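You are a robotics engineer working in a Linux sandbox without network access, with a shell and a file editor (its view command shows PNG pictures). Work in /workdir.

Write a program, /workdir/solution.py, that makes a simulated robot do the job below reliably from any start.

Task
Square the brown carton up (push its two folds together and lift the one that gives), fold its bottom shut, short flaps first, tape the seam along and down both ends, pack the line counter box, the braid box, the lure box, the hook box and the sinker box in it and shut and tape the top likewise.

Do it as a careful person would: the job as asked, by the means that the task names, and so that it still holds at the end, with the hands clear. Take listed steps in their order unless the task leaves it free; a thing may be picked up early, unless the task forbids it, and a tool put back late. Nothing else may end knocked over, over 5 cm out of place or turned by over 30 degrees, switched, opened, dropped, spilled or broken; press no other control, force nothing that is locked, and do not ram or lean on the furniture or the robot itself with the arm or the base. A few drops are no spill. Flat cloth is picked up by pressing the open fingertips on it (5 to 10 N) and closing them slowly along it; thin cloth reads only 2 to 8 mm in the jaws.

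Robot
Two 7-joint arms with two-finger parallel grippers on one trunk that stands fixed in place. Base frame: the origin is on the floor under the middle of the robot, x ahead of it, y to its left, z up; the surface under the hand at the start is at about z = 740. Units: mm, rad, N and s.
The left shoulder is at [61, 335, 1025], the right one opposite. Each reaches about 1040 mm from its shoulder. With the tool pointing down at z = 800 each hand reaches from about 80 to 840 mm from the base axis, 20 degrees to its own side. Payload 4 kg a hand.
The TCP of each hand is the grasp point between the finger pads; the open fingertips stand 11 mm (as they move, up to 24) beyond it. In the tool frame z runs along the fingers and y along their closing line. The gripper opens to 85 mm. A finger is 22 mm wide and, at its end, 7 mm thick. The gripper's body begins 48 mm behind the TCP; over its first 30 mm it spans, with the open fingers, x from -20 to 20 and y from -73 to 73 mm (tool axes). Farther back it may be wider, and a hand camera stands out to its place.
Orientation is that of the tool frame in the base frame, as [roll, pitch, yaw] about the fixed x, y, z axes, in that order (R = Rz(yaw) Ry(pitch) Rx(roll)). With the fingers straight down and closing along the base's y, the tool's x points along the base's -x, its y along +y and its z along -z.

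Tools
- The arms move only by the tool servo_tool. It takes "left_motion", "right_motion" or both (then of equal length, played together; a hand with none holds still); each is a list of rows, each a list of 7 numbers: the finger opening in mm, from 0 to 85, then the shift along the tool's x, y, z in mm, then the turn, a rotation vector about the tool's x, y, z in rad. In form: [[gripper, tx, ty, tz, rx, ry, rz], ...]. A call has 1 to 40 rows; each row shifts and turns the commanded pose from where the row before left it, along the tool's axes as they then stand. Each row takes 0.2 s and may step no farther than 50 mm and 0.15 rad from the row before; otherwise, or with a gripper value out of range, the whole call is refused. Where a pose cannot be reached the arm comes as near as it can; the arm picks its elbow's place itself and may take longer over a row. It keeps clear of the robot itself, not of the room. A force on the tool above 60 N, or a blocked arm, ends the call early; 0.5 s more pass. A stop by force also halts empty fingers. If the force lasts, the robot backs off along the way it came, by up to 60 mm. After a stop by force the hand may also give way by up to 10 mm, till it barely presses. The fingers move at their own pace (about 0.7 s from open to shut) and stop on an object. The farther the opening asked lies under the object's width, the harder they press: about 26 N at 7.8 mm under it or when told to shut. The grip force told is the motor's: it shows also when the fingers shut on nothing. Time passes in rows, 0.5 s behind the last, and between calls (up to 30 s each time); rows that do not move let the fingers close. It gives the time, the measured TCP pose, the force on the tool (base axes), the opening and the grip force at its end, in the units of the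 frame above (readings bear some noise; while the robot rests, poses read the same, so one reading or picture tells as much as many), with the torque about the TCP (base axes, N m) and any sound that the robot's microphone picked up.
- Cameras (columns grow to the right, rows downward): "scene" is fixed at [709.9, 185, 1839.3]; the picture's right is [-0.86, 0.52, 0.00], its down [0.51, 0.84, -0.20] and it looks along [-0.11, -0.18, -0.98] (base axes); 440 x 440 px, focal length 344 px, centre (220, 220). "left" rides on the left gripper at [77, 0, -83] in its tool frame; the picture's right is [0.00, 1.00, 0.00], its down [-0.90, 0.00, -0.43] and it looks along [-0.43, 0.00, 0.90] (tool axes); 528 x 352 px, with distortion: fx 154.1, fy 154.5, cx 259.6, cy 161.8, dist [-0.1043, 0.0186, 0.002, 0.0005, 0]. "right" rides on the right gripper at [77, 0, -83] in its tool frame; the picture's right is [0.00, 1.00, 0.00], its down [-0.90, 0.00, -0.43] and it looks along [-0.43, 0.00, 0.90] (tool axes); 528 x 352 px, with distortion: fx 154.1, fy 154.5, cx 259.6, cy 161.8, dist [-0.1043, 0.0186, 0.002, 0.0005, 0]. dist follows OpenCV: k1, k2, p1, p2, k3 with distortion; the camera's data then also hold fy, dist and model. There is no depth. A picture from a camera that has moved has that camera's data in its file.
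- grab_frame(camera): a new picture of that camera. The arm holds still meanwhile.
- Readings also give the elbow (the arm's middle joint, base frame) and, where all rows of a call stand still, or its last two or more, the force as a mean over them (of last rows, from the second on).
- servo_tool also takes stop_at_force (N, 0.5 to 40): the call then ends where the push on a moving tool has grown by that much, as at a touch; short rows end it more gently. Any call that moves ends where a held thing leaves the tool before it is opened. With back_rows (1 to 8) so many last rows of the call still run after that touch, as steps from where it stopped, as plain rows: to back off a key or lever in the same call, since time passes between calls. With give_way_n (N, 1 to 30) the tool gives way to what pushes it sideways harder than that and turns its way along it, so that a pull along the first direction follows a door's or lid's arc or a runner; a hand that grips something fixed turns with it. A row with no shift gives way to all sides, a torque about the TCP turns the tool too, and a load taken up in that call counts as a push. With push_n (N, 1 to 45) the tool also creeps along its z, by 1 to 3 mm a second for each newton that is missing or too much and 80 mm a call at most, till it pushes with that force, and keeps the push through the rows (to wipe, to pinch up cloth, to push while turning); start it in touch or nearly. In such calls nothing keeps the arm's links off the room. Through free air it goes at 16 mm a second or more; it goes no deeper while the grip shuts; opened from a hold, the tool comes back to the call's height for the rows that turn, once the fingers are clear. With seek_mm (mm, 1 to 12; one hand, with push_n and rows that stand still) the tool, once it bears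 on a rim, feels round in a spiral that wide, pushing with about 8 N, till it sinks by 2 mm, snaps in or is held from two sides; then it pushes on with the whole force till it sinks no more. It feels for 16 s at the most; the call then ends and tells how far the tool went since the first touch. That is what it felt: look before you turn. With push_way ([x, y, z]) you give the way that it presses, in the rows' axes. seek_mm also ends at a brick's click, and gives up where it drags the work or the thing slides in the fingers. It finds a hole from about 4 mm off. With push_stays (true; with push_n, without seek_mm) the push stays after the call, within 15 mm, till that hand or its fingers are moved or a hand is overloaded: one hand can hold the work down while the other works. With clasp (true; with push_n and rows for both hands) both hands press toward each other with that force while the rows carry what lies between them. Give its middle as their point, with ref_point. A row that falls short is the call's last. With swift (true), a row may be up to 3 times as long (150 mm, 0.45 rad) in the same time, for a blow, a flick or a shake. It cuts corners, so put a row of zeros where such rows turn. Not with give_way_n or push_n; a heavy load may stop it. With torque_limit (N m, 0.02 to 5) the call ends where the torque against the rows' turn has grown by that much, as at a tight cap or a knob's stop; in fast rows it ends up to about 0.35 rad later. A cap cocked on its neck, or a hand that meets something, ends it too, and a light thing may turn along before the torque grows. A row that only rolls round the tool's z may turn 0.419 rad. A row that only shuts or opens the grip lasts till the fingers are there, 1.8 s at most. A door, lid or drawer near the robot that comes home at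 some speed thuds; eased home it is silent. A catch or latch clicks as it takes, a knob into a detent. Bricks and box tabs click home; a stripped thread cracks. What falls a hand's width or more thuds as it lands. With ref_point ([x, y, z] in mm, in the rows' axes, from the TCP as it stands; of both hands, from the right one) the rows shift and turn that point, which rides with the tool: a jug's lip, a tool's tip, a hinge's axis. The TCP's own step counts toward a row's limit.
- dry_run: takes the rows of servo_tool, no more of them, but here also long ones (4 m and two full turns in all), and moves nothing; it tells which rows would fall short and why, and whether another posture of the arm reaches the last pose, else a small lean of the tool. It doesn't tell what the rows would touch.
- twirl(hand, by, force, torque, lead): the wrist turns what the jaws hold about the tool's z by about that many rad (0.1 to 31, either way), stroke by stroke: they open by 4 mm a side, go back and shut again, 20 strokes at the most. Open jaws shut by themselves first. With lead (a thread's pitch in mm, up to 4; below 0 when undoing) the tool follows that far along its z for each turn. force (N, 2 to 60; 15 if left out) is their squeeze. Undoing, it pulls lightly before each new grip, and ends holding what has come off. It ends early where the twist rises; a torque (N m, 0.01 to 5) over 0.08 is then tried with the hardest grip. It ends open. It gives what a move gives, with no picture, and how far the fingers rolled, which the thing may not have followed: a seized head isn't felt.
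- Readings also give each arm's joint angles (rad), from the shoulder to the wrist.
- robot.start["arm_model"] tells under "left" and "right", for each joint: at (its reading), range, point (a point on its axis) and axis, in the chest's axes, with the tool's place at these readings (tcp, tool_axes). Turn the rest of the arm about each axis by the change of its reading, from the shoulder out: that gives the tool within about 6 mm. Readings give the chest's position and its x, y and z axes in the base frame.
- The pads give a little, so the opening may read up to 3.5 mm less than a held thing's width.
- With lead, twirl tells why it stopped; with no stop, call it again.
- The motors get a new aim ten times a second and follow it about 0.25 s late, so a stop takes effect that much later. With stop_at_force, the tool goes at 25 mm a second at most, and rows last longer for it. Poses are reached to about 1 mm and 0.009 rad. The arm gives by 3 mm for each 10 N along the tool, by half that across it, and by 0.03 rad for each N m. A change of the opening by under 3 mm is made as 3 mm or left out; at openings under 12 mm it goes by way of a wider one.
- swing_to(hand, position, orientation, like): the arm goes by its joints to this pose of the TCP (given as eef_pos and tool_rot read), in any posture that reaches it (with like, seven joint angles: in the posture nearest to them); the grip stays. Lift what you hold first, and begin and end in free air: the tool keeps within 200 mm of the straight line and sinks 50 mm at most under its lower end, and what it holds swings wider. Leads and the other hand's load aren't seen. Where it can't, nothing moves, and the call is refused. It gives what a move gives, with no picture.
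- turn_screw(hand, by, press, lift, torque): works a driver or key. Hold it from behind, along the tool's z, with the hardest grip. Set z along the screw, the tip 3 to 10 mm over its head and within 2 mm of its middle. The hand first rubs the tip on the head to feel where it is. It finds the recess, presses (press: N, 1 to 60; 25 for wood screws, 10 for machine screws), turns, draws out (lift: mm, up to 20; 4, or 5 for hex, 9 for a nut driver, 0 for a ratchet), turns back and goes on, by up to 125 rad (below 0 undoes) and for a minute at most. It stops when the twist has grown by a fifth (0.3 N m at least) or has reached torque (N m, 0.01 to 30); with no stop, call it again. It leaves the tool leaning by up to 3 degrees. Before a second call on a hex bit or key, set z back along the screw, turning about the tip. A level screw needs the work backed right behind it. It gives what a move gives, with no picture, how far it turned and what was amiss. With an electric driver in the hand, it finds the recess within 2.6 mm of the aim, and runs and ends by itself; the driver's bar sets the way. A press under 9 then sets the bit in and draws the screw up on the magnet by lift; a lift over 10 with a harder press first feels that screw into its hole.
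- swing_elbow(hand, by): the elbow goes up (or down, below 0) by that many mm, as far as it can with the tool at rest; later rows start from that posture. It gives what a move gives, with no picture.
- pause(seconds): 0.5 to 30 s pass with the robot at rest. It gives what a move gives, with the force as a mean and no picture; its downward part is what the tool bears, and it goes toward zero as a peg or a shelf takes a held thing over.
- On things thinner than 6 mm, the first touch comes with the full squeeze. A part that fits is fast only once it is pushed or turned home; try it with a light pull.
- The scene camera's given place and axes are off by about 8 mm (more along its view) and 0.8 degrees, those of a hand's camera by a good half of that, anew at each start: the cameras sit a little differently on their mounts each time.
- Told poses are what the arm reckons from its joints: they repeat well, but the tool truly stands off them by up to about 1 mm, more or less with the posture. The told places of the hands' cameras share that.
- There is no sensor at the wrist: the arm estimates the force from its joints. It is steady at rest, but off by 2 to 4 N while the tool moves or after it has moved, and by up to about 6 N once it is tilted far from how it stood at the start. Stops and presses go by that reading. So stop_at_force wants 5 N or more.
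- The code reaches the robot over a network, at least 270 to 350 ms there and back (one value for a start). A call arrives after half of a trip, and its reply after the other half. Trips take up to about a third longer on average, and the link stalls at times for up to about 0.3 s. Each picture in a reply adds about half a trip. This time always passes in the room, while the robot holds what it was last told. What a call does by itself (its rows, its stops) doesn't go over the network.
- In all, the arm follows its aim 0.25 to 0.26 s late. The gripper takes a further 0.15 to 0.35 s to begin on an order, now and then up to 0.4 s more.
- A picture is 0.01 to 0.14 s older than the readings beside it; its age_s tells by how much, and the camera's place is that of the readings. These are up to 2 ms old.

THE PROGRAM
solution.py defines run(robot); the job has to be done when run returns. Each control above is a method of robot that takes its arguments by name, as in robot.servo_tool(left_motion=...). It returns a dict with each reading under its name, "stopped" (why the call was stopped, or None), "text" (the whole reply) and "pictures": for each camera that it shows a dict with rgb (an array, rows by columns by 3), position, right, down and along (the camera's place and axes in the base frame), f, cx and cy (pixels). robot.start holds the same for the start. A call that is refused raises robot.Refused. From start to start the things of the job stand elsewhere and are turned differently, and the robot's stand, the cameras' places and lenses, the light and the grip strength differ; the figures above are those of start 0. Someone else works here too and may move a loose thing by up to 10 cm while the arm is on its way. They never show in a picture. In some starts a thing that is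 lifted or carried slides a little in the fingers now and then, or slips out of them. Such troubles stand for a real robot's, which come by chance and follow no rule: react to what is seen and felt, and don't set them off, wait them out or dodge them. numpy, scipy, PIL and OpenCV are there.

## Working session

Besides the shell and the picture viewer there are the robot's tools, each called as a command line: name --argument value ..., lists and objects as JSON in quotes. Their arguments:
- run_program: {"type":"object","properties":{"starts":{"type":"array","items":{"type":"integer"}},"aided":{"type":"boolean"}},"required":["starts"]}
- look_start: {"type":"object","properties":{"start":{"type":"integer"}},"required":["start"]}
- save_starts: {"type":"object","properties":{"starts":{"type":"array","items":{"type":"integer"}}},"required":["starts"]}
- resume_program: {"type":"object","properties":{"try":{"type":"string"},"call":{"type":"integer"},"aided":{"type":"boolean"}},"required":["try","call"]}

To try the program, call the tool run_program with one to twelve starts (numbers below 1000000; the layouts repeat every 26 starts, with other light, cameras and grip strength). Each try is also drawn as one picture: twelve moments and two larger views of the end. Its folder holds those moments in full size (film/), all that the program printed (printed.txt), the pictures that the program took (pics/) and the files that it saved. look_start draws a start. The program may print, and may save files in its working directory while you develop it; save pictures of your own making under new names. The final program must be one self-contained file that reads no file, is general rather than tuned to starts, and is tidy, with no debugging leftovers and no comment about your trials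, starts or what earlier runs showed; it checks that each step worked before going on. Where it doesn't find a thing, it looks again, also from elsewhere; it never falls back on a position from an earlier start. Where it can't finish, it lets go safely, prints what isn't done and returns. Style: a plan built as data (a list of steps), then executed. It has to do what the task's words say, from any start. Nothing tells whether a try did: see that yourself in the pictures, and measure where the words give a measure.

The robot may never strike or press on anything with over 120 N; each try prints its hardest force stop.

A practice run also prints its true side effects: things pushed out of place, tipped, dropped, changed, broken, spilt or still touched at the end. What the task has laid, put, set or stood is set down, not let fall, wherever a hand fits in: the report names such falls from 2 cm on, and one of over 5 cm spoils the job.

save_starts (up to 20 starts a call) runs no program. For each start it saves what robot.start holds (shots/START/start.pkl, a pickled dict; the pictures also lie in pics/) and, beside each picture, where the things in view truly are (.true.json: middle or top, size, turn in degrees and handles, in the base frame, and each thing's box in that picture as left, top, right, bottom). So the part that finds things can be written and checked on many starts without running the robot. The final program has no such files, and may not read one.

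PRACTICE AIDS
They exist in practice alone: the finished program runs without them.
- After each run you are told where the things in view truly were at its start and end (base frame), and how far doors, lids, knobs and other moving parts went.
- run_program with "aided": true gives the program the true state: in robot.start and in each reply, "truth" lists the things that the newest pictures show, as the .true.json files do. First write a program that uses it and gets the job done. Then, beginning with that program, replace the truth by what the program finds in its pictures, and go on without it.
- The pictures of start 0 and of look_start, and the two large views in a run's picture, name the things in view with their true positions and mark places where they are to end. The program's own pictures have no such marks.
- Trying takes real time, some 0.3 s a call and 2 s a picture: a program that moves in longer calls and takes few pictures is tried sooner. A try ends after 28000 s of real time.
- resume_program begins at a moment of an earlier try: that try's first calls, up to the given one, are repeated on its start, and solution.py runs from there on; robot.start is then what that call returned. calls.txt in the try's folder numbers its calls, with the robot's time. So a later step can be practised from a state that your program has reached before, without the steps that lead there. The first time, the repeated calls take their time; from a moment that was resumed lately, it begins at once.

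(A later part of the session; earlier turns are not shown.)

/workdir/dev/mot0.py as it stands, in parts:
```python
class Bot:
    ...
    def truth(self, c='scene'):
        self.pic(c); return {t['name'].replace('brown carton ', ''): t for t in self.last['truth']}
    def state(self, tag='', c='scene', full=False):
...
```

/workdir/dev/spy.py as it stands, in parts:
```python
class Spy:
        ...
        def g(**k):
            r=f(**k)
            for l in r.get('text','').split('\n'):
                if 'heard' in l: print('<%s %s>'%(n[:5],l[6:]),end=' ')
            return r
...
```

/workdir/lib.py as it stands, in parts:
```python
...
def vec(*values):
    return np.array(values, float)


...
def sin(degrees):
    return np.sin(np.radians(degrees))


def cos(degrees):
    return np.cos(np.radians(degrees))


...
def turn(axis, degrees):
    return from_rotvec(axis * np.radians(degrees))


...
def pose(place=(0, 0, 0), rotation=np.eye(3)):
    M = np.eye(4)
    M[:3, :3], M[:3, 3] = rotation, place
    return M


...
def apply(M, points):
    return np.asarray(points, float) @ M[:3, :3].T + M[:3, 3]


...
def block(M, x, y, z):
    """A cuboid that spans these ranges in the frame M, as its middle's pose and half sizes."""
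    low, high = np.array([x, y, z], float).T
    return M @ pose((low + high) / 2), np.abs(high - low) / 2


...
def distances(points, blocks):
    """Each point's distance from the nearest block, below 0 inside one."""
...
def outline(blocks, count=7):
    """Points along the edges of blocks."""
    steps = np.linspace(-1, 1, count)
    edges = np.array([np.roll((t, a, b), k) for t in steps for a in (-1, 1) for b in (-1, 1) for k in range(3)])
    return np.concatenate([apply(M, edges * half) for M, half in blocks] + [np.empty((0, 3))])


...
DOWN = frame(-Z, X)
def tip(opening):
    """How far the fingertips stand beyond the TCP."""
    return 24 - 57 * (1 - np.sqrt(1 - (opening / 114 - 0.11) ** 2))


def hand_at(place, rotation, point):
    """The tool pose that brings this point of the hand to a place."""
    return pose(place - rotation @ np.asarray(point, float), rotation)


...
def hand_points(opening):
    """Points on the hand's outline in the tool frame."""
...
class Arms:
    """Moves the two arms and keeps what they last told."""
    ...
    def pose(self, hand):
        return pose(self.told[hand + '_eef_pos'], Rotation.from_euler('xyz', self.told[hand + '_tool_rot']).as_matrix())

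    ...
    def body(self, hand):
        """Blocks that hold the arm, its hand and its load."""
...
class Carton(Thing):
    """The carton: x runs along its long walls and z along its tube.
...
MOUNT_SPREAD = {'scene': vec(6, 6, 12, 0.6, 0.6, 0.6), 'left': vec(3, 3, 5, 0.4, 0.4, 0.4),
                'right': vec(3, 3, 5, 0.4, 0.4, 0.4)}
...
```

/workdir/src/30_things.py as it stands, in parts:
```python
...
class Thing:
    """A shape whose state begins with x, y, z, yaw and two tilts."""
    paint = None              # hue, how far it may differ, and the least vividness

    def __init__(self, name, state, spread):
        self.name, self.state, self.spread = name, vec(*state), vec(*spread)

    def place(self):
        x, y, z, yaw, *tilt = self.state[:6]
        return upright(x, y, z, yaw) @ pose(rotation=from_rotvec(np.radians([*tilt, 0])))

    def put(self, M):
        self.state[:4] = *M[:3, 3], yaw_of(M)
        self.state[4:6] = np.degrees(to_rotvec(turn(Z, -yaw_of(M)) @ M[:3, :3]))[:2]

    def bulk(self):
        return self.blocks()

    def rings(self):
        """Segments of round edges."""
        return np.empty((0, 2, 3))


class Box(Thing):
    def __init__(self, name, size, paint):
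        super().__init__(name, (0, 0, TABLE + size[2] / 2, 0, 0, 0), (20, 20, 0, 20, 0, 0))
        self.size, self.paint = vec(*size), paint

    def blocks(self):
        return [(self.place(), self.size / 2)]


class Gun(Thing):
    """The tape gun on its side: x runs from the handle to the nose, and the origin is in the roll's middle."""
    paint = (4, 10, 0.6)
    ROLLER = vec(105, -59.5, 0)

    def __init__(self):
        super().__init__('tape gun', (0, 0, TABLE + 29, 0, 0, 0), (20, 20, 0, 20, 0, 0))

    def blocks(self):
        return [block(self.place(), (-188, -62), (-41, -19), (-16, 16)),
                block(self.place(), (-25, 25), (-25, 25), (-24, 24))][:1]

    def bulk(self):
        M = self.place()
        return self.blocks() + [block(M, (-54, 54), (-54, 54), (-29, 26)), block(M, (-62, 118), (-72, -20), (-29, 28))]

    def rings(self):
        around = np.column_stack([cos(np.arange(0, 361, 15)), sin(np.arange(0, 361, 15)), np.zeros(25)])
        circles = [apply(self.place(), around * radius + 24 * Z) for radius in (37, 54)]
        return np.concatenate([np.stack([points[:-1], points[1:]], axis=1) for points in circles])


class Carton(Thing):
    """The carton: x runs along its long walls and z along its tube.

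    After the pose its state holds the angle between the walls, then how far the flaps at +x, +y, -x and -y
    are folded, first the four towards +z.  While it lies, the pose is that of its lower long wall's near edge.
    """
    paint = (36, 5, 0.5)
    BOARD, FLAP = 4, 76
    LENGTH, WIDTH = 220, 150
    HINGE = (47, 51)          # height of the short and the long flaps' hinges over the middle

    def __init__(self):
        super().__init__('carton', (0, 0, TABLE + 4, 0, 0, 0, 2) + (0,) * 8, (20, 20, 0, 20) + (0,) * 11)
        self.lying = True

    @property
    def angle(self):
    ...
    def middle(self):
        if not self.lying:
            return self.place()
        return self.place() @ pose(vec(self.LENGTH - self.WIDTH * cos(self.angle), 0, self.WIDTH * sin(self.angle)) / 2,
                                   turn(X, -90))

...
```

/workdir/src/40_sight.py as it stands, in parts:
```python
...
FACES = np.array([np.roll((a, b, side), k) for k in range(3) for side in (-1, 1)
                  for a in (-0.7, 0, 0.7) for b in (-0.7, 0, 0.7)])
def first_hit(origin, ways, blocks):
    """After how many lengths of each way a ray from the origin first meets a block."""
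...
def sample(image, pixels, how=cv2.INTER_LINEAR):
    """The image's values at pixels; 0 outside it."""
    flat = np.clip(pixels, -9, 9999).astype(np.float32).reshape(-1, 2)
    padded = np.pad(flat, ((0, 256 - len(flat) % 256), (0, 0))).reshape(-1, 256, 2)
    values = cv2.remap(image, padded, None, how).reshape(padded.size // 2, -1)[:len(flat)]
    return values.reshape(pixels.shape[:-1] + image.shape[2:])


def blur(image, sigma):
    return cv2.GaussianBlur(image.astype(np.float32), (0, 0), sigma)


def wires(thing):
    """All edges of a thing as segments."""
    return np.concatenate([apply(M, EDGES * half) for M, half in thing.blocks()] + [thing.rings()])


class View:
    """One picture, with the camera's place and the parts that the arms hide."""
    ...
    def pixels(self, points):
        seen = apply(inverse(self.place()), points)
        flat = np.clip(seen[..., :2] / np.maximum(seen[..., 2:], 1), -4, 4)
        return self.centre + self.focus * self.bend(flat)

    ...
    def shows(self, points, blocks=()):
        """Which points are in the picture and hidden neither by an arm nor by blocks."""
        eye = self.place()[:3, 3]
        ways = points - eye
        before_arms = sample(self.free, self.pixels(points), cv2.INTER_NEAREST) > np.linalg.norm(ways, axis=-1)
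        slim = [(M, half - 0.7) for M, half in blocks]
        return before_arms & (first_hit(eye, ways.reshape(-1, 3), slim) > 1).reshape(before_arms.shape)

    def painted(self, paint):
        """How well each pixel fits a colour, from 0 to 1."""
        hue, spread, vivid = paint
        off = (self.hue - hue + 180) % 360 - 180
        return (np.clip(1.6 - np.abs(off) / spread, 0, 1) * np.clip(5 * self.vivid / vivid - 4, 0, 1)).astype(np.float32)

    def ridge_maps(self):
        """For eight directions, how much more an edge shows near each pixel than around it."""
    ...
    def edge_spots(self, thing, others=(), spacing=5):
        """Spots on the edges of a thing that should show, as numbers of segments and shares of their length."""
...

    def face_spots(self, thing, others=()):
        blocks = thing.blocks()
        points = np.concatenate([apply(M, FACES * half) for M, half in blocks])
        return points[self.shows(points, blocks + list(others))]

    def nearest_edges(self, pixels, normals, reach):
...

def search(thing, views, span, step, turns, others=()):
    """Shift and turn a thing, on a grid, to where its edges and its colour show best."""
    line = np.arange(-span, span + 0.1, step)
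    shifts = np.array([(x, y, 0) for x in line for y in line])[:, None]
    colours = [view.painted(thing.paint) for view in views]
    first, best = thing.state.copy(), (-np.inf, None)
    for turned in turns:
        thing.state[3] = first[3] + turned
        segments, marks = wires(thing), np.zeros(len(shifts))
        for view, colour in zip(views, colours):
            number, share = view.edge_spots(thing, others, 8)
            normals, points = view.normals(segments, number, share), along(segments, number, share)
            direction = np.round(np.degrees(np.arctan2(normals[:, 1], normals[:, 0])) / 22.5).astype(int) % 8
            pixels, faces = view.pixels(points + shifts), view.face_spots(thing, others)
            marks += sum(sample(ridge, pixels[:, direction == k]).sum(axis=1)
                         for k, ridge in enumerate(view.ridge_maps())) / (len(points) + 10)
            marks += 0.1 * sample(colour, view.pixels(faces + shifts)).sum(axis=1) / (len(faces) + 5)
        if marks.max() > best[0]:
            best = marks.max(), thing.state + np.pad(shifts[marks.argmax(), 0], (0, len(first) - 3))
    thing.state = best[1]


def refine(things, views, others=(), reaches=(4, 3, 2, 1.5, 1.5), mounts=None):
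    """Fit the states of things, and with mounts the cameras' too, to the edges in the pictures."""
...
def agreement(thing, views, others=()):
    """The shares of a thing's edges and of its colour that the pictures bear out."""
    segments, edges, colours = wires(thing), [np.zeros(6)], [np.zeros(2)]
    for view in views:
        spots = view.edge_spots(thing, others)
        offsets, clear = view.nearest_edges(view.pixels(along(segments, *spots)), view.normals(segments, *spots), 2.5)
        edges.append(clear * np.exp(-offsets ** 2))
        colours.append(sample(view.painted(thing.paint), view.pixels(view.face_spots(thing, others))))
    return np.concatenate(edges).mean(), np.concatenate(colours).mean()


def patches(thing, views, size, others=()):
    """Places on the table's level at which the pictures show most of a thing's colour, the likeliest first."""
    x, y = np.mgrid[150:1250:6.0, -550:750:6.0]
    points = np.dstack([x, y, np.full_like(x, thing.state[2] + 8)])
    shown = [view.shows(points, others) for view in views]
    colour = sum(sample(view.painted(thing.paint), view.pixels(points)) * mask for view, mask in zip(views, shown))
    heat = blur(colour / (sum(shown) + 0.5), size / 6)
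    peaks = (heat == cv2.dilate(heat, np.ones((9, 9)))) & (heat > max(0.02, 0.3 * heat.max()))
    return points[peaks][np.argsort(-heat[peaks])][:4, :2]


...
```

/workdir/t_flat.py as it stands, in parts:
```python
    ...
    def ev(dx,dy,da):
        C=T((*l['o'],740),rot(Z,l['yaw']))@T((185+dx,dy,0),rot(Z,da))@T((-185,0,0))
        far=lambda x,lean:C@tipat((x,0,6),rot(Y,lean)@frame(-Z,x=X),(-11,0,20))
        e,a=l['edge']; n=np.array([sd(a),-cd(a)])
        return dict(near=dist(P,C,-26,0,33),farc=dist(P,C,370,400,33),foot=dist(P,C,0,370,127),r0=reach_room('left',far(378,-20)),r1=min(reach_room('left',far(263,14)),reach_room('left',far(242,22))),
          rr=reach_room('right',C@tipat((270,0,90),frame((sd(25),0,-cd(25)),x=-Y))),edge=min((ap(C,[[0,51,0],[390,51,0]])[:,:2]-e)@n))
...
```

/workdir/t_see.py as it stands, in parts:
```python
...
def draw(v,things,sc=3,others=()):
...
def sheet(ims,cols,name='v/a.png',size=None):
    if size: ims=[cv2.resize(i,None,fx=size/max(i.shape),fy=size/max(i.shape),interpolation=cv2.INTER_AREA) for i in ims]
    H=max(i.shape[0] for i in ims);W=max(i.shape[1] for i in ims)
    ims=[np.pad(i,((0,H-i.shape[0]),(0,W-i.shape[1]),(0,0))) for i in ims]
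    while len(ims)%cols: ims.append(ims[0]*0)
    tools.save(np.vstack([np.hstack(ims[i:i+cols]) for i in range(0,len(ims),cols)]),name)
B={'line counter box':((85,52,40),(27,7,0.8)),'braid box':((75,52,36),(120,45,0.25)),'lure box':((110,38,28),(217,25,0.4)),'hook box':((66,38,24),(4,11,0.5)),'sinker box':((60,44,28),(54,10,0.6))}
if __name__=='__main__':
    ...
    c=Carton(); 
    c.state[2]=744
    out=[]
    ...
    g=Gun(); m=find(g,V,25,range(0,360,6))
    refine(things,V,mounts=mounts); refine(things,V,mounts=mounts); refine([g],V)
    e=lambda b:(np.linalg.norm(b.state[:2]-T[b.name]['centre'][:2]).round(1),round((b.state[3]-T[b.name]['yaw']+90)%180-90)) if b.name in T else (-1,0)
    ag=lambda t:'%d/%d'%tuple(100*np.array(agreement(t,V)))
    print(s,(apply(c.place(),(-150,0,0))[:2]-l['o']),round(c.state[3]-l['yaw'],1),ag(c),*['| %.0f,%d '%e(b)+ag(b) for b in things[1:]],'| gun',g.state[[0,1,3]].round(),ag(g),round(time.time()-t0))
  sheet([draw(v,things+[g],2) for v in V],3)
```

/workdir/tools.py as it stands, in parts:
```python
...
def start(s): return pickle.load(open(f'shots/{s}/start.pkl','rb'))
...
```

View /workdir/v/a.png

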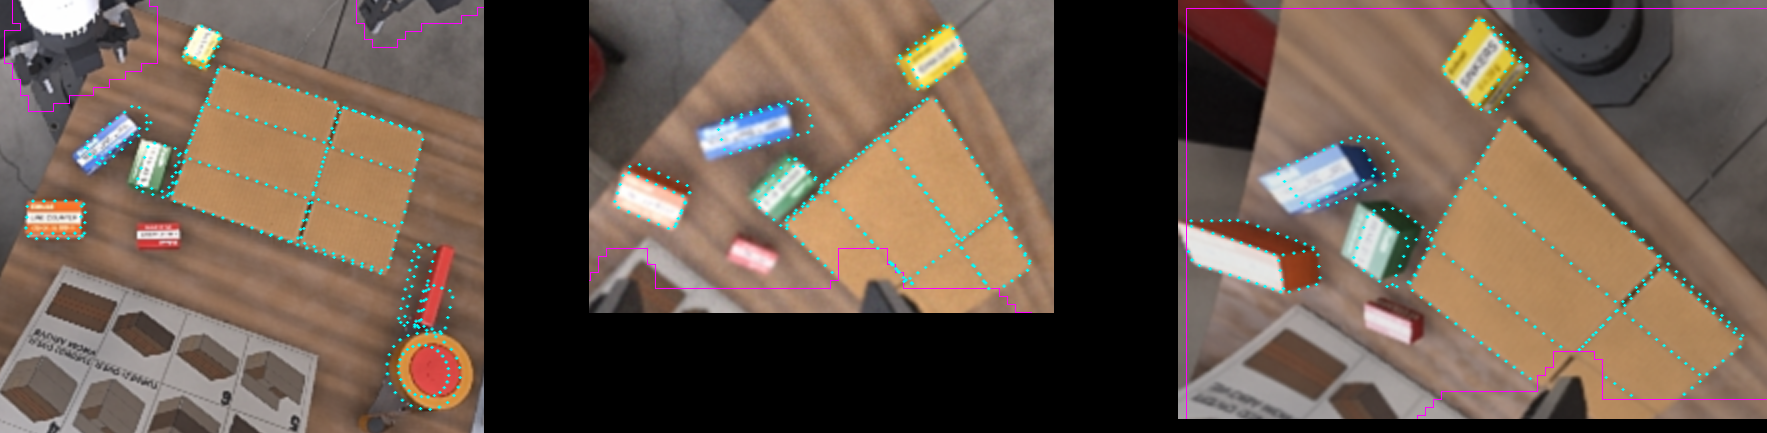

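```bash
cd /workdir; python - <<'E'
import re
p='src/40_sight.py'; s=open(p).read()
s=s.replace('''    def painted(self, paint):
        """How well each pixel fits a colour, from 0 to 1."""
        hue, spread, vivid = paint
        off = (self.hue - hue + 180) % 360 - 180
        return (np.clip(1.6 - np.abs(off) / spread, 0, 1) * np.clip(5 * self.vivid / vivid - 4, 0, 1)).astype(np.float32)
''','''    def painted(self, paint, label=0.0):
        """How well each pixel fits a colour, from 0 to 1; white counts as much as label says."""
        hue, spread, vivid = paint
        off = (self.hue - hue + 180) % 360 - 180
        fits = np.clip(1.6 - np.abs(off) / spread, 0, 1) * np.clip(5 * self.vivid / vivid - 4, 0, 1)
        return np.maximum(fits, label * np.clip((self.rgb.min(axis=2) - 125) / 40, 0, 1)).astype(np.float32)
''')
s=s.replace('''    def face_spots(self, thing, others=()):
        blocks = thing.blocks()
        points = np.concatenate([apply(M, FACES * half) for M, half in blocks])
        return points[self.shows(points, blocks + list(others))]
''','''    def colour_spots(self, thing, others=()):
        """Points that should show a thing's colour, and points just beside it that should not."""
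        blocks, eye = thing.coloured(), self.place()[:3, 3]
        inside = np.concatenate([apply(M, FACES * half) for M, half in blocks])
        beside = outline([(M, half + 8) for M, half in blocks], 5)
        beside = beside[np.isinf(first_hit(eye, beside - eye, [(M, half + 5) for M, half in blocks]))]
        return inside[self.shows(inside, blocks + list(others))], beside[self.shows(beside, others)]
''')
s=s.replace("colours = [view.painted(thing.paint) for view in views]","colours = [view.painted(thing.paint, thing.label) for view in views]")
s=s.replace('''            pixels, faces = view.pixels(points + shifts), view.face_spots(thing, others)
''','''            pixels = view.pixels(points + shifts)
''')
s=s.replace('''            marks += 0.1 * sample(colour, view.pixels(faces + shifts)).sum(axis=1) / (len(faces) + 5)
''','''            for sign, spots in zip((1, -1), view.colour_spots(thing, others)):
                marks += 0.4 * sign * sample(colour, view.pixels(spots + shifts)).sum(axis=1) / (len(spots) + 5)
''')
s=s.replace('''    """The shares of a thing's edges and of its colour that the pictures bear out."""
    segments, edges, colours = wires(thing), [np.zeros(6)], [np.zeros(2)]
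''','''    """The share of a thing's edges that the pictures bear out, and how much its colour stands out there."""
    segments, edges, colours = wires(thing), [np.zeros(6)], ([np.zeros(2)], [np.zeros(2)])
''')
s=s.replace('''        colours.append(sample(view.painted(thing.paint), view.pixels(view.face_spots(thing, others))))
    return np.concatenate(edges).mean(), np.concatenate(colours).mean()
''','''        colour = view.painted(thing.paint, thing.label)
        for values, spots in zip(colours, view.colour_spots(thing, others)):
            values.append(sample(colour, view.pixels(spots)))
    return np.concatenate(edges).mean(), np.concatenate(colours[0]).mean() - np.concatenate(colours[1]).mean()
''')
s=s[:s.index('def patches')]+'''def patches(thing, views, others=()):
    """Places on the table at which the pictures show most of a thing's colour, the likeliest first."""
    x, y = np.mgrid[150:1250:6.0, -550:750:6.0]
    points = np.dstack([x, y, np.full_like(x, thing.state[2] + 8)])
    shown = [view.shows(points, others) & (np.hypot(x, y) < thing.farthest) for view in views]
    colour = sum(sample(view.painted(thing.paint), view.pixels(points)) * mask for view, mask in zip(views, shown))
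    heat = blur(colour / (sum(shown) + 0.5), thing.breadth / 6)
    peaks = (heat == cv2.dilate(heat, np.ones((9, 9)))) & (heat > max(0.02, 0.4 * heat.max()))
    return points[peaks][np.argsort(-heat[peaks])][:3, :2]


def find(thing, views, others=()):
    """Look for a thing all over the table; gives the agreement at the best place."""
    first = thing.state.copy()
    best = (0, 0), first
    for patch in patches(thing, views, others):
        thing.state = np.r_[patch, first[2], 0, first[4:]]
        search(thing, views, 24 + thing.breadth // 2, 8, thing.turns, others)
        search(thing, views, 9, 3, range(-6, 7, 2), others)
        refine([thing], views, others)
        marks = agreement(thing, views, others)
        if sum(marks) > sum(best[0]):
            best = marks, thing.state
    thing.state = best[1]
    return best[0]
'''
open(p,'w').write(s)
p='src/30_things.py'; s=open(p).read()
s=s.replace('''    paint = None              # hue, how far it may differ, and the least vividness
''','''    paint = None              # hue, how far it may differ, and the least vividness
    label = 0.0               # how far white speaks for it
    breadth = 16              # of a patch of its colour
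    farthest = 1300           # from the robot's axis
    turns = range(0, 180, 12)  # yaws worth trying
''')
s=s.replace('''    def rings(self):
        """Segments''','''    def coloured(self):
        return self.blocks()

    def rings(self):
        """Segments''')
s=s.replace('''class Box(Thing):
''','''class Box(Thing):
    label, farthest = 0.7, 830

''')
s=s.replace("    paint = (4, 10, 0.6)\n","    paint, breadth, turns = (4, 10, 0.6), 24, range(0, 360, 6)\n")
s=s.replace('''        return [block(self.place(), (-188, -62), (-41, -19), (-16, 16)),
                block(self.place(), (-25, 25), (-25, 25), (-24, 24))][:1]
''','''        return [block(self.place(), (-188, -62), (-41, -19), (-16, 16))]

    def coloured(self):
        return self.blocks() + [block(self.place(), (-32, 32), (-32, 32), (22, 24))]
''')
s=s.replace("    paint = (36, 5, 0.5)\n","    paint, breadth, turns = (36, 4, 0.55), 80, range(-45, 135, 4)\n")
s=s.replace("first the four towards +z.  While it lies, the pose is that of its lower long wall's near edge.","first the four towards +z.  While it lies, the pose is that of the middle of the flat sheet:\n    a point that stays in the lower long wall.")
s=s.replace('''        return self.place() @ pose(vec(self.LENGTH - self.WIDTH * cos(self.angle), 0, self.WIDTH * sin(self.angle)) / 2,
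                                   turn(X, -90))''','''        return self.place() @ pose(self.WIDTH / 2 * vec(1 - cos(self.angle), 0, sin(self.angle)), turn(X, -90))''')
open(p,'w').write(s)
p='t_see.py'; s=open(p).read()
a=s.index("    c.state[2]=744"); b=s.index("    refine(things,V,mounts")
s=s[:a]+'''    l=L[s]; find(c,V); things=[c]; g=Gun(); find(g,V,c.blocks())
    for k,(sz,paint) in B.items():
        b=Box(k,sz,paint); m=find(b,V,c.blocks()+g.bulk()); things.append(b)
'''+s[b:]
s=s.replace("(-150,0,0)","(-185,0,0)")
open(p,'w').write(s)
E
cat src/*.py > lib.py; (python t_see.py $(seq 0 12) > /tmp/o1 2>&1 & python t_see.py $(seq 13 25) > /tmp/o2 2>&1; wait); cat /tmp/o1 /tmp/o2
```

```text
0 [ 1.4 -0.7] 0.5 62/61 | 2,1 78/54 | 1,0 68/46 | 1,1 75/56 | 460,0 37/68 | 1,0 68/75 | gun [1064.  106.  298.] 26/20 13
1 [2.4 2.4] 0.4 61/82 | 5,0 68/55 | 4,1 75/44 | 4,0 73/60 | 113,-87 33/30 | 16,0 43/47 | gun [1057.   80.  325.] 31/61 13
2 [-3.1  2.1] -0.4 62/72 | 2,-1 62/66 | 2,0 70/61 | 2,0 77/75 | 492,-70 31/65 | 1,1 66/84 | gun [1061.   49.  295.] 26/22 12
3 [-1.1  2.8] -0.6 55/58 | 30,-1 40/42 | 3,0 56/44 | 25,-1 39/43 | 307,-29 27/35 | 3,0 62/67 | gun [1008.  163.  309.] 33/29 15
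4 [-4.2 -4.8] -0.5 46/67 | 2,1 72/53 | 1,0 60/57 | 1,0 62/59 | 328,63 23/23 | 1,0 61/67 | gun [959. 139. 306.] 33/47 12
5 [0.5 1.8] -0.7 40/70 | 4,0 64/50 | 4,0 52/32 | 3,0 60/42 | 385,19 34/53 | 3,0 52/51 | gun [1000.  119.  306.] 74/53 12
6 [-1.5 -4.3] -0.5 42/68 | 25,0 50/46 | 8,0 59/35 | 8,1 49/28 | 5,-3 49/50 | 5,0 54/50 | gun [1039.  190.  304.] 61/62 11
7 [-9.3 -1. ] -0.2 55/79 | 8,0 64/46 | 7,-1 56/48 | 9,1 52/43 | 9,1 60/69 | 9,0 52/65 | gun [1031.   89.  312.] 77/55 11
8 [-2.4 -2.1] -0.3 52/77 | 3,0 73/61 | 4,0 77/57 | 2,-1 71/64 | 144,-60 17/33 | 3,0 70/54 | gun [991.  64. 311.] 73/47 13
9 [-1.9 -0.2] 0.3 56/80 | 1,0 76/71 | 1,0 68/67 | 2,0 68/70 | 3,1 72/81 | 1,1 68/67 | gun [995. 139. 309.] 72/52 11
10 [-1.6 -1.3] -0.3 59/89 | 3,0 81/65 | 3,0 78/47 | 2,0 80/63 | 380,3 34/43 | 3,1 72/86 | gun [1022.  152.  314.] 32/13 13
11 [ 0.2 -2.6] -0.6 63/77 | 4,0 72/66 | 4,0 74/62 | 4,0 77/66 | 399,65 25/41 | 4,0 73/80 | gun [1159.   -2.  314.] 33/50 9
12 [5.8 1.7] -0.1 66/55 | 6,-1 59/58 | 6,0 73/49 | 6,0 69/65 | 393,-14 32/30 | 6,-1 62/71 | gun [1031.  122.  314.] 64/59 9
13 [ 2.2 -0.8] 0.2 58/72 | 4,1 72/67 | 3,0 69/76 | 3,0 71/62 | 343,-65 24/65 | 4,1 65/67 | gun [1093.  -20.  309.] 70/60 13
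14 [1.1 0.9] -0.1 53/85 | 2,1 75/63 | 2,1 74/62 | 2,1 71/74 | 577,10 34/38 | 2,1 72/71 | gun [1027.  109.  312.] 70/63 13
15 [4.5 1.4] -0.2 61/69 | 4,-1 74/69 | 5,-1 64/42 | 5,0 77/58 | 5,0 72/78 | 6,-1 78/68 | gun [1046.   91.  312.] 74/58 13
16 [ 1.3 -2.2] 0.1 52/43 | 3,0 69/66 | 3,0 69/54 | 3,0 77/72 | 340,-21 32/33 | 3,0 69/74 | gun [1121.  -33.  308.] 68/60 13
17 [2.  2.3] -0.1 57/81 | 2,1 59/63 | 2,0 70/55 | 3,0 72/59 | 170,-3 40/26 | 3,0 74/77 | gun [1060.  108.  294.] 27/21 13
18 [0.8 1.3] 0.2 55/49 | 1,-1 76/63 | 2,0 78/52 | 2,0 74/80 | 3,0 73/63 | 2,0 68/67 | gun [1037.  140.  307.] 23/22 12
19 [-0.1  2.2] -0.2 58/55 | 3,-1 70/35 | 3,0 69/44 | 3,0 74/59 | 148,-59 20/30 | 3,0 69/79 | gun [896. 156. 218.] 15/-8 12
20 [-0.4 -3.2] 0.3 53/83 | 5,-1 65/63 | 5,-1 80/64 | 4,0 78/65 | 402,87 22/12 | 3,0 71/68 | gun [840. 131. 136.] 18/29 11
21 [ 0.6 -4.2] 0.3 49/47 | 42,-87 38/12 | 5,-1 64/23 | 5,-1 69/57 | 383,-70 27/35 | 4,1 55/57 | gun [1141.   63.  303.] 75/59 13
22 [ 0.4 -0.2] -0.1 60/74 | 1,0 72/63 | 1,1 71/64 | 1,0 70/68 | 1,1 61/84 | 1,0 77/77 | gun [927. 288. 308.] 40/42 12
23 [-2.1 -0.8] -0.4 54/70 | 24,-89 40/35 | 1,-1 76/57 | 2,0 65/70 | 1,1 72/78 | 1,1 72/78 | gun [955. 113. 301.] 32/24 12
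24 [-0.9  1.9] -0.1 58/80 | 1,0 77/70 | 1,-2 66/57 | 0,0 68/60 | 1,0 69/85 | 1,0 73/68 | gun [1100.  -32.  321.] 79/56 11
25 [-1.9  2.3] -0.6 54/79 | 3,1 74/53 | 21,1 48/20 | 3,0 73/56 | 362,78 32/61 | 3,1 75/77 | gun [1095.  118.  307.] 37/13 9
```

```bash
cd /workdir; cat > /tmp/g.py <<'E'
import sys; sys.path.insert(0,'/workdir')
from t_see import *
ims=[]
for s in (0,2,10,18,19,23):
    st=tools.start(s); A=Arms(types.SimpleNamespace(start=st),None)
    mounts={c:np.zeros(6) for c in MOUNT_SPREAD}
    V=[View(c,p,mounts,A.body('left')+A.body('right')) for c,p in st['pictures'].items()]
    g=Gun(); print(s,patches(g,V).tolist(),np.round(find(g,V),2)*100,g.state[:4],[len(v.edge_spots(g)[0]) for v in V]); ims.append(draw(V[0],[g],3))
    print('   hook',patches(Box('h',*B['hook box']),V).tolist(),tools.truth(s)['hook box']['centre'])
sheet(ims,6,size=250)
E
python /tmp/g.py
```

```text
0 [[354.0, -310.0], [1068.0, 104.0], [510.0, -310.0]] [65. 63.] [1062.9  107.4  769.   301.5] [82, 0, 0]
   hook [[342.0, -328.0], [294.0, -370.0], [402.0, -382.0]] [491.0, 42.0, 752.0]
2 [[318.0, -418.0], [1080.0, 38.0], [984.0, 134.0]] [67. 65.] [1069.9   42.6  769.   298. ] [83, 0, 0]
   hook [[324.0, -424.0], [354.0, -388.0], [342.0, -232.0]] [671.0, -170.0, 752.0]
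10 [[1026.0, 158.0], [360.0, -298.0], [516.0, -364.0]] [82. 60.] [1024.5  156.1  769.   311.5] [82, 0, 0]
   hook [[360.0, -298.0], [294.0, -364.0], [510.0, -364.0]] [429.0, -12.0, 752.0]
18 [[1044.0, 140.0], [414.0, -292.0], [534.0, -316.0]] [76. 60.] [1039.7  140.9  769.   307.3] [81, 0, 0]
   hook [[420.0, -292.0], [390.0, -322.0], [312.0, -40.0]] [319.0, -10.0, 752.0]
19 [[642.0, -550.0], [336.0, -184.0], [930.0, 152.0]] [18. 26.] [897.7 155.5 769.  218.2] [56, 0, 0]
   hook [[324.0, -208.0], [480.0, -550.0], [384.0, -376.0]] [429.0, -83.0, 752.0]
23 [[960.0, 110.0], [396.0, -328.0], [870.0, 206.0]] [69. 57.] [956.3 112.2 769.  298.2] [81, 0, 0]
   hook [[396.0, -328.0], [348.0, -22.0]] [340.0, -43.0, 752.0]
```

```bash
cd /workdir; python - <<'E'
p='src/40_sight.py'; s=open(p).read()
s=s.replace("hue, spread, vivid = paint","hue, spread, vivid, bright = paint")
s=s.replace('''np.clip(5 * self.vivid / vivid - 4, 0, 1)
''','''np.clip(5 * self.vivid / vivid - 4, 0, 1)
        fits *= np.clip(3 * self.rgb.max(axis=2) / bright - 2, 0, 1)
''')
s=s.replace("max(0.02, 0.4 * heat.max())","max(0.02, 0.2 * heat.max())").replace("[:3, :2]","[:5, :2]")
s=s.replace('''            best = marks, thing.state
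    thing.state = best[1]
    return best[0]''','''            best = marks, thing.state
        if marks[0] > 0.55 and marks[1] > 0.45:
            break
    thing.state = best[1]
    return best[0]''')
s=s.replace("search(thing, views, 24 + thing.breadth // 2, 8,","search(thing, views, 32 + thing.breadth // 3, 8,")
open(p,'w').write(s)
p='src/30_things.py'; s=open(p).read()
s=s.replace("# hue, how far it may differ, and the least vividness","# hue, how far it may differ, and the least vividness and brightness")
s=s.replace("(4, 10, 0.6)","(4, 10, 0.6, 165)").replace("(36, 4, 0.55)","(36, 4, 0.55, 40)")
open(p,'w').write(s)
p='t_see.py'; s=open(p).read()
s=s.replace("(27,7,0.8)","(27,7,0.8,150)").replace("(120,45,0.25)","(120,45,0.25,70)").replace("(217,25,0.4)","(217,25,0.4,110)").replace("(4,11,0.5)","(4,11,0.5,175)").replace("(54,10,0.6)","(54,10,0.6,150)")
s=s.replace("    refine(things,V,mounts=mounts); refine(things,V,mounts=mounts); refine([g],V)","""    ok=[t for t in things+[g] if agreement(t,V)[0]>0.42]; refine(ok,V,mounts=mounts); refine(ok,V,mounts=mounts)
    for t in things[1:]:
        if agreement(t,V)[0]<0.55: find(t,V,c.blocks()+g.bulk())
    if agreement(g,V)[0]<0.55: find(g,V)""")
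s=s.replace("""'| %.0f,%d '%e(b)+ag(b) for b in things[1:]]""","""'| %s %.0f,%d '%(b.name[:2],*e(b))+ag(b) for b in things[1:] if e(b)[0]>6 or agreement(b,V)[0]<0.55],np.mean([e(b)[0] for b in things[1:]]).round(1)""")
open(p,'w').write(s)
E
cat src/*.py > lib.py; (python t_see.py $(seq 0 12) > /tmp/o1 2>&1 & python t_see.py $(seq 13 25) > /tmp/o2 2>&1; wait); cat /tmp/o1 /tmp/o2
```

```text
0 [7.8 2.8] 2.9 25/68 | li 574,-71 24/15 | br 10,1 58/38 | lu 7,5 36/33 | ho 7,0 66/38 | si 7,0 62/55 121.0 | gun [1049.  102.  301.] 69/53 14
1 [3.3 4.3] 0.2 48/82 3.8 | gun [1047.   66.  323.] 63/64 12
2 [-2.2  1.4] -0.3 28/68 | ho 21,1 33/30 6.7 | gun [1057.   47.  298.] 75/27 12
3 [-5.1  4.6] -0.9 27/52 | li 30,1 37/31 | lu 24,-1 59/35 12.6 | gun [1001.  154.  309.] 70/41 19
4 [-11.2 -11.4] -1.6 20/67 1.8 | gun [960. 138. 312.] 71/49 10
5 [-3.3 -3.8] -0.8 24/59 | si 4,0 52/43 3.5 | gun [995. 119. 306.] 73/42 17
6 [-4.  -5.2] -0.5 31/57 | li 10,-1 63/32 | br 8,1 53/29 | lu 11,0 48/21 | ho 7,2 46/26 | si 7,0 56/35 8.7 | gun [1036.  182.  304.] 63/47 13
7 [-9.4 -1.1] -0.2 55/79 | li 9,0 64/35 | br 7,-1 56/46 | lu 10,1 53/35 | ho 10,1 60/48 | si 9,0 52/64 8.7 | gun [1031.   89.  312.] 77/47 14
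8 [ 1.  -9.7] -0.3 17/49 | ho 2,-3 54/67 2.7 | gun [989.  62. 311.] 75/45 14
9 [-7.5  0.2] 0.3 27/69 2.2 | gun [992. 137. 309.] 72/48 10
10 [-5.4 -0.9] -0.2 49/83 4.7 | gun [1032.  160.  312.] 81/53 12
11 [ 1.3 -8.9] -2.3 21/61 3.4 | gun [1155.   15.  320.] 72/37 14
12 [5.6 1.8] -0.1 66/55 | ho 6,1 68/32 5.8 | gun [1031.  121.  314.] 64/48 12
13 [ 2.  -0.8] 0.3 57/72 3.0 | gun [1092.  -20.  309.] 71/55 12
14 [ 9.2 -0.6] -0.1 21/80 2.7 | gun [1026.  109.  312.] 71/54 11
15 [4.2 1.4] -0.2 61/69 4.6 | gun [1046.   91.  312.] 74/41 14
16 [ 0.8 -2.1] 0.1 52/43 2.4 | gun [1119.  -34.  308.] 70/46 13
17 [4.4 0.7] 1.0 46/80 3.5 | gun [1039.  111.  298.] 70/49 16
18 [-4.2 -4.4] 0.3 40/49 4.0 | gun [1046.  140.  307.] 77/36 12
19 [ 2.2 -0.5] -2.3 23/54 | li 7,-1 52/29 | br 5,0 50/35 | ho 4,-1 51/23 | si 4,0 43/53 5.2 | gun [1039.   86.  311.] 74/62 15
20 [-0.7 -2.1] 0.4 31/84 | li 8,-2 48/42 | br 8,-1 63/42 | lu 7,0 52/46 | ho 6,0 69/53 6.8 | gun [838. 119. 141.] 17/15 17
21 [-3.6 -1.2] -2.7 24/50 | li 18,3 45/39 7.3 | gun [1143.   53.  140.] 77/40 17
22 [ 0.1 -0.3] 2.0 29/66 1.5 | gun [918. 278. 309.] 75/50 11
23 [-3.1 -0.7] -1.4 42/68 1.7 | gun [965. 124. 299.] 70/42 12
24 [-0.7 -0.2] -0.5 46/75 3.0 | gun [1095.  -32.  321.] 81/43 14
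25 [-4.   0.5] -1.2 36/68 | li 6,1 73/36 5.1 | gun [1104.  115.  303.] 73/42 15
```

```bash
cd /workdir; python - <<'E'
p='src/40_sight.py'; s=open(p).read()
s=s.replace('''def search(thing, views, span, step, turns, others=()):
    """Shift and turn a thing, on a grid, to where its edges and its colour show best."""''','''def search(thing, views, span, step, turns, others=(), angle=3):
    """Shift a thing on a grid, and change one of its angles, to where its edges and its colour show best."""''')
s=s.replace("thing.state[3] = first[3] + turned","thing.state[angle] = first[angle] + turned")
s=s.replace('''            marks += sum(sample(ridge, pixels[:, direction == k]).sum(axis=1)
                         for k, ridge in enumerate(view.ridge_maps())) / (len(points) + 10)
            for sign, spots in zip((1, -1), view.colour_spots(thing, others)):
                marks += 0.4 * sign * sample(colour, view.pixels(spots + shifts)).sum(axis=1) / (len(spots) + 5)
''','''            marks += sum(sample(ridge, pixels[:, direction == k]).sum(axis=1) for k, ridge in enumerate(view.ridge_maps()))
            for weight, spots in zip(thing.colour_weights, view.colour_spots(thing, others)):
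                marks += weight * sample(colour, view.pixels(spots + shifts)).sum(axis=1)
''')
s=s.replace("view.edge_spots(thing, others, 8)","view.edge_spots(thing, others, 6)")
open(p,'w').write(s)
p='src/30_things.py'; s=open(p).read()
s=s.replace("    breadth = 16 ","    colour_weights = (0.4, -0.25)   # of its colour on it and beside it, against its edges\n    breadth = 16 ")
s=s.replace("    BOARD, FLAP = 4, 76\n","    colour_weights = (0, -0.1)\n    BOARD, FLAP = 4, 76\n")
open(p,'w').write(s)
p='t_see.py'; s=open(p).read()
s=s.replace("find(c,V); things=[c];","find(c,V); refine([c],V,reaches=(7,5,4,3,2),mounts=mounts); things=[c];")
s=s.replace("ok=[t for t in things+[g] if agreement(t,V)[0]>0.42]","ok=[c]+[t for t in things[1:]+[g] if agreement(t,V)[0]>0.42]")
s=s.replace("  sheet([draw","    pickle.dump(g.state[[0,1,3]],open(f'/tmp/gun{s}.pkl','wb'))\n  sheet([draw")
open(p,'w').write(s)
E
cat src/*.py > lib.py; (python t_see.py $(seq 0 12) > /tmp/o1 2>&1 & python t_see.py $(seq 13 25) > /tmp/o2 2>&1; wait); cat /tmp/o1 /tmp/o2
grep -v '^ *$' runs/014_start4/printed.txt | cut -c1-170 | head -20; grep -v '^ *$' runs/031_start4/printed.txt | cut -c1-200 | head -40
```

```text
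0 [ 1.8 -0.7] 0.5 62/61 | li 568,-72 29/15 114.6 | gun [1054.   90.  301.] 70/55 16
1 [2.5 2.2] 0.4 61/82 4.1 | gun [1047.   66.  323.] 63/63 13
2 [-3.4  2.1] -0.4 62/72 1.7 | gun [1042.   52.  297.] 78/26 12
3 [-1.5  2.6] -0.7 55/57 | li 33,0 43/28 | lu 28,-1 44/39 13.9 | gun [1023.  150.  309.] 69/43 20
4 [0.3 0.7] -0.4 55/70 1.5 | gun [971. 160. 312.] 70/50 12
5 [-8.7  7.2] -0.6 57/77 | li 8,0 59/39 | br 8,1 45/36 | lu 7,0 58/55 | ho 6,0 50/55 | si 8,-1 53/56 7.4 | gun [1013.  115.  307.] 73/43 23
6 [-18.4  13.5] -0.4 49/71 | li 12,-1 67/38 | br 10,1 53/31 | lu 21,2 43/25 | ho 8,0 53/30 | si 7,0 50/38 11.4 | gun [1040.  185.  304.] 64/48 17
7 [-4.5  3.5] -0.3 60/87 5.5 | gun [1036.   93.  312.] 76/47 14
8 [-2.8 -1.6] -0.4 52/77 2.9 | gun [991.  64. 311.] 73/46 12
9 [-2.  -0.3] 0.3 56/80 1.7 | gun [995. 139. 309.] 72/49 12
10 [-2.2 -1.6] -0.3 59/89 2.9 | gun [1039.  159.  312.] 80/57 11
11 [-0.2 -2.7] -0.6 63/77 4.3 | gun [1165.   15.  320.] 74/39 18
12 [5.7 1.8] -0.1 66/55 | ho 6,1 68/32 5.8 | gun [1031.  121.  314.] 64/48 12
13 [ 1.9 -0.9] 0.3 57/72 3.0 | gun [1092.  -20.  309.] 71/55 11
14 [1.7 2. ] 0.1 54/85 2.4 | gun [1027.  111.  312.] 70/56 11
15 [4.2 1.4] -0.2 61/69 4.6 | gun [1046.   91.  312.] 74/41 14
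16 [ 0.7 -2.1] 0.1 52/43 2.4 | gun [1119.  -34.  308.] 70/46 13
17 [1.5 2.5] -0.1 57/81 2.8 | gun [1039.  111.  298.] 71/48 15
18 [0.3 1.3] 0.2 55/49 2.5 | gun [1053.  141.  307.] 74/38 14
19 [-0.2  2.6] -0.2 58/55 3.3 | gun [1040.   92.  311.] 73/62 14
20 [-0.1 -3.1] 0.3 53/83 3.8 | gun [852. 122. 139.] 16/33 14
21 [-0. -3.] 0.3 63/63 3.6 | gun [1126.   47.  304.] 77/55 15
22 [ 0.  -0.3] -0.1 60/74 1.2 | gun [939. 274. 309.] 73/51 13
23 [-2.5 -0.8] -0.4 54/69 1.5 | gun [970. 123. 299.] 71/43 15
24 [-1.2  2. ] -0.1 58/79 1.0 | gun [1099.  -32.  321.] 80/46 15
25 [-2.7  3.2] -0.6 60/81 2.9 | gun [1113.  111.  303.] 74/45 13
start c [597. 145. 746.] ex [ 0.71  0.71 -0.  ] ey [-0.71  0.71 -0.  ] al 2.0  
pop l F [25. -2.  2.] r F [-27.  -0.   2.] pop c [599. 151. 766.] ex [0.69 0.71 0.12] ey [-0.72  0.7  -0.  ] al 13.7  
78 l F [ 3. -1.  3.] r F [-4.  1. -1.] 78 c [563. 112. 820.] ex [0.71 0.71 0.02] ey [-0.71  0.71  0.  ] al 78.7  
rest c [598. 147. 777.] ex [ 0.7   0.71 -0.  ] ey [-0.71  0.7   0.  ] al 26.1  
c90 l F [ 5. -0.  4.] r F [-2.  0. -0.]  c [550.  98. 820.] ex [ 0.71  0.71 -0.01] ey [-0.71  0.71 -0.  ] al 88.6  
press l F [ 5. -1.  4.] r F [-2. -1.  6.]  c [550.  99. 819.] ex [0.71 0.71 0.  ] ey [-0.71  0.71  0.  ] al 90.0  
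off l F [2. 0. 2.] r F [-2. -1.  5.]  c [550.  99. 819.] ex [0.71 0.71 0.  ] ey [-0.71  0.71  0.  ] al 90.1  
top l F [2. 0. 2.] r F [-4.  0.  6.]  c [588. 138. 796.] ex [ 0.71  0.71 -0.  ] ey [-0.71  0.71  0.  ] al 135.0  
rest c [549.  99. 818.] ex [0.71 0.71 0.  ] ey [-0.71  0.71  0.  ] al 81.0  
POOR POSTURE left [422. 243. 936.] -9
pinch t 79.4   l: p [491. 171. 895.] e [-0.8 -1.  -0.7] F [ 0.4 -1.   0.7] g 0.0 
 t 81.2  ['left row 5 (row 5: joint 4 at its end (1 is at the shoulder); short by 15.0 mm and 0.0 rad)'] l: p [493. 171. 953.] e [  0.9  -0.6 -43. ] F [-0.6 -1.5  2. ] g 
up c [550.  27. 802.] ex [0.64 0.77 0.  ] ey [-0.77  0.64 -0.  ] al 51.599999999999994 lb=1 
 t 82.8  ['left row 1 (row 1: joint 4 at its end (1 is at the shoulder); short by 9.0 mm and 0.052 rad)'] l: p [496. 171. 954.] e [-180.8   67.9  -45.8] F [ 1.9 -0.6  2.9
hang c [550.  27. 802.] ex [0.64 0.77 0.  ] ey [-0.77  0.64 -0.  ] al 51.599999999999994 lb=1 
down t 91.2   l: p [676. 102. 960.] e [-0.9 -0.8 -0.5] F [-1.1  0.9  1.4] g 0.0 
down c [550.  27. 802.] ex [0.64 0.77 0.  ] ey [-0.77  0.64 -0.  ] al 51.599999999999994 lb=1 
stand c [550.  27. 802.] ex [0.64 0.77 0.  ] ey [-0.77  0.64 -0.  ] al 51.599999999999994 lb=1 
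end bbf=0 btf=0 bw=128 fbf=0 ftf=0 lbf=1 ltf=-0 lw=52 rtf=-0 in [545.0, 91.0, 818.0] -130.0
    back bottom flap [452.0, 47.0, 863.0] [481.0, 23.0, 863.0] [-0.64, -0.77, 0.0]
 c [592. 125. 792.] ex [-0.08  1.    0.  ] ey [ 0.  0. -1.] al 87.5 bt=1 lb=90 
line counter box right (-10, 1, 0, 0, 19, 26, 40, -35, 146)
grip t 718.1   r: p [ 513. -251.  782.] e [-0.2  0.   0.1] F [ 1.  -1.3 -0.5] g 51.2 
in t 728.2   r: p [616.  78. 802.] e [ 0.1 -0.8  2.4] F [-2.6 -2.5  2.2] g 51.2 
 c [592. 125. 792.] ex [-0.08  1.    0.  ] ey [ 0.  0. -1.] al 87.5 bt=1 lb=90 
    line counter box [-50. -32. -25.] 96.0 0
 c [592. 125. 792.] ex [-0.08  1.    0.  ] ey [ 0.  0. -1.] al 87.5 bt=1 lb=90 
braid box left (10, -1, 0, 0, 19, 12, 160, -34, 146)
grip t 757.4   l: p [497. -80. 780.] e [ 0.  -0.2  0.3] F [ 0.4 -1.   2.4] g 51.2 
in t 769.5   l: p [609. 174. 798.] e [-0.  -0.1 -0. ] F [1.1 0.4 1.9] g 51.2 
 c [592. 125. 792.] ex [-0.08  1.    0.  ] ey [ 0.  0. -1.] al 87.5 bt=1 lb=90 
    line counter box [-50. -32. -25.] 96.0 0    braid box [ 46. -30. -27.] 99.0 0
 c [592. 125. 792.] ex [-0.08  1.    0.  ] ey [ 0.  0. -1.] al 87.5 bt=1 lb=90 
lure box left (0, 1, 0, 0, 16, 13, 47, 23, 133)
grip t 806.8   l: p [ 428. -128.  772.] e [0.3 0.3 0.9] F [-0.1 -0.2  1.9] g 37.2 
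in t 816.3   l: p [580.  87. 807.] e [ 1.1 -0.6 21.7] F [-13.4   5.9  36.2] g 37.2 
 c [592. 125. 792.] ex [-0.08  1.    0.  ] ey [-0.  0. -1.] al 87.5 bt=1 lb=90 
    line counter box [-52. -37. -25.] 94.0 0    braid box [ 45. -29. -27.] 99.0 0    lure box [-36.  20. -31.] 95.0 4
 c [592. 125. 792.] ex [-0.08  1.    0.  ] ey [-0.  0. -1.] al 87.5 bt=1 lb=90 
hook box right (30, 1, 0, 180, 14, 9, 9, 20, 137)
grip t 844.1   r: p [ 606. -115.  770.] e [ 0.2 -0.4  0.5] F [ 0.6 -1.8  1.1] g 37.5 
in t 854.5   r: p [577. 183. 810.] e [ 3.1  1.3 25.7] F [ -9.4 -11.5  30.4] g 38.9 
 c [594. 127. 792.] ex [-0.08  1.    0.  ] ey [-0.  0. -1.] al 87.5 bt=1 lb=90 
    line counter box [-52. -37. -25.] 94.0 0    braid box [ 46. -29. -27.] 99.0 0    lure box [-36.  21. -31.] 94.0 4    hook box [ 59.  19. -33.] -84.0 0
 c [594. 127. 792.] ex [-0.08  1.    0.  ] ey [-0.  0. -1.] al 87.5 bt=1 lb=90 
sinker box left (0, 1, 0, 0, 14, 14, 46, 22, 136)
grip t 883.7   l: p [336.  93. 772.] e [ 0.2 -0.4  1.1] F [ 0.8 -0.6  3.6] g 43.7 
in t 893.2   l: p [580. 121. 815.] e [0.5 0.1 0.6] F [-0.1 -0.1  1.7] g 43.7 
 c [594. 127. 792.] ex [-0.08  1.    0.  ] ey [-0.  0. -1.] al 87.5 bt=1 lb=90 
    line counter box [-52. -37. -25.] 94.0 0    braid box [ 46. -29. -27.] 99.0 0    lure box [-36.  20. -31.] 94.0 4    hook box [ 59.  19. -33.] -84.0 0    sinker box [-4. 21. -5.] 97.0 4
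```

```bash
cd /workdir; cat > /tmp/p.py <<'E'
import sys; sys.path.insert(0,'/workdir')
from lib import *
c=Carton(); c.lying=False; c.state[:7]=0,0,0,0,0,0,90; c.state[11:]=90
walls=[b for i,b in enumerate(c.blocks()) if i%3!=2]
def dense(g):
    h,e=g/2,tip(g); lo,up=min(h+33,73),63+g/9
    prof=np.array([(11,h,e),(11,h+7,e),(11,h+8,5),(11,h+9,-12),(18,h+12,-18),(18,lo,-21),(18,up,-78)])
    P=np.concatenate([np.linspace(a,b,8) for a,b in zip(prof,prof[1:])])
    return np.vstack([P*(sx,sy,1) for sx in(1,-1) for sy in (1,-1)]+[hand_points(g)])
for yl in (-32,-40,-47):
  LC=[(pose((-48,yl,-24)),vec(42.5,26,20))]
  for up in (31,35,38):
    best=[]
    for tilt in range(0,26,2):
        for y in range(0,45):
            S=pose((-36,y,-44+19*sin(tilt)+4),turn(X,tilt))@pose((0,0,up),DOWN)
            P=apply(S,dense(45)); box=apply(S@pose((0,0,up-14)),outline([(np.eye(4),vec(55,19,14))]))
            a=distances(np.vstack([P,box]),walls).min(); b=distances(np.vstack([P,box]),LC).min()
            best.append((round(min(a,b),1),tilt,y,round(a),round(b)))
    print(yl,up,sorted(best)[-1])
for w,up in ((52,42),(52,46)):
  for tilt in (12,16,20,24):
    best=[]
    for y in range(-55,0):
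        S=pose((-48,y,-44+26*sin(tilt)+3),turn(X,-tilt))@pose((0,0,up),DOWN)
        P=apply(S,dense(w+7)); best.append((round(distances(P,walls).min(),1),y))
    print('tall',up,tilt,max(best),[y for d,y in best if d>0][:1])
for tilt in (0,4,8,12,16,20):
    ok=[y for y in range(-55,30) if distances(apply(hand_at(vec(-48,y,-25),turn(X,-tilt)@DOWN,(0,0,24)),dense(0)),walls).min()>1]
    print('closed',tilt,ok[:1],ok[-1:])
E
python /tmp/p.py
```

```text
-32 31 (np.float64(0.6), 18, 37, 1, 1)
-32 35 (np.float64(2.2), 22, 42, 3, 2)
-32 38 (np.float64(3.1), 24, 44, 4, 3)
-40 31 (np.float64(3.9), 16, 32, 4, 4)
-40 35 (np.float64(5.1), 18, 34, 6, 5)
-40 38 (np.float64(6.0), 20, 37, 6, 7)
-47 31 (np.float64(6.1), 12, 25, 6, 7)
-47 35 (np.float64(7.7), 14, 27, 8, 8)
-47 38 (np.float64(7.9), 14, 27, 8, 8)
tall 42 12 (np.float64(4.0), -22) [-55]
tall 42 16 (np.float64(3.3), -29) [-32]
tall 42 20 (np.float64(2.8), -35) [-37]
tall 42 24 (np.float64(0.5), -43) [-43]
tall 46 12 (np.float64(4.2), -23) [-27]
tall 46 16 (np.float64(3.4), -30) [-33]
tall 46 20 (np.float64(3.2), -36) [-39]
tall 46 24 (np.float64(0.4), -44) [-45]
closed 0 [-10] [10]
closed 4 [-18] [4]
closed 8 [-25] [-3]
closed 12 [-33] [-9]
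closed 16 [-41] [-17]
closed 20 [-49] [-7]
```

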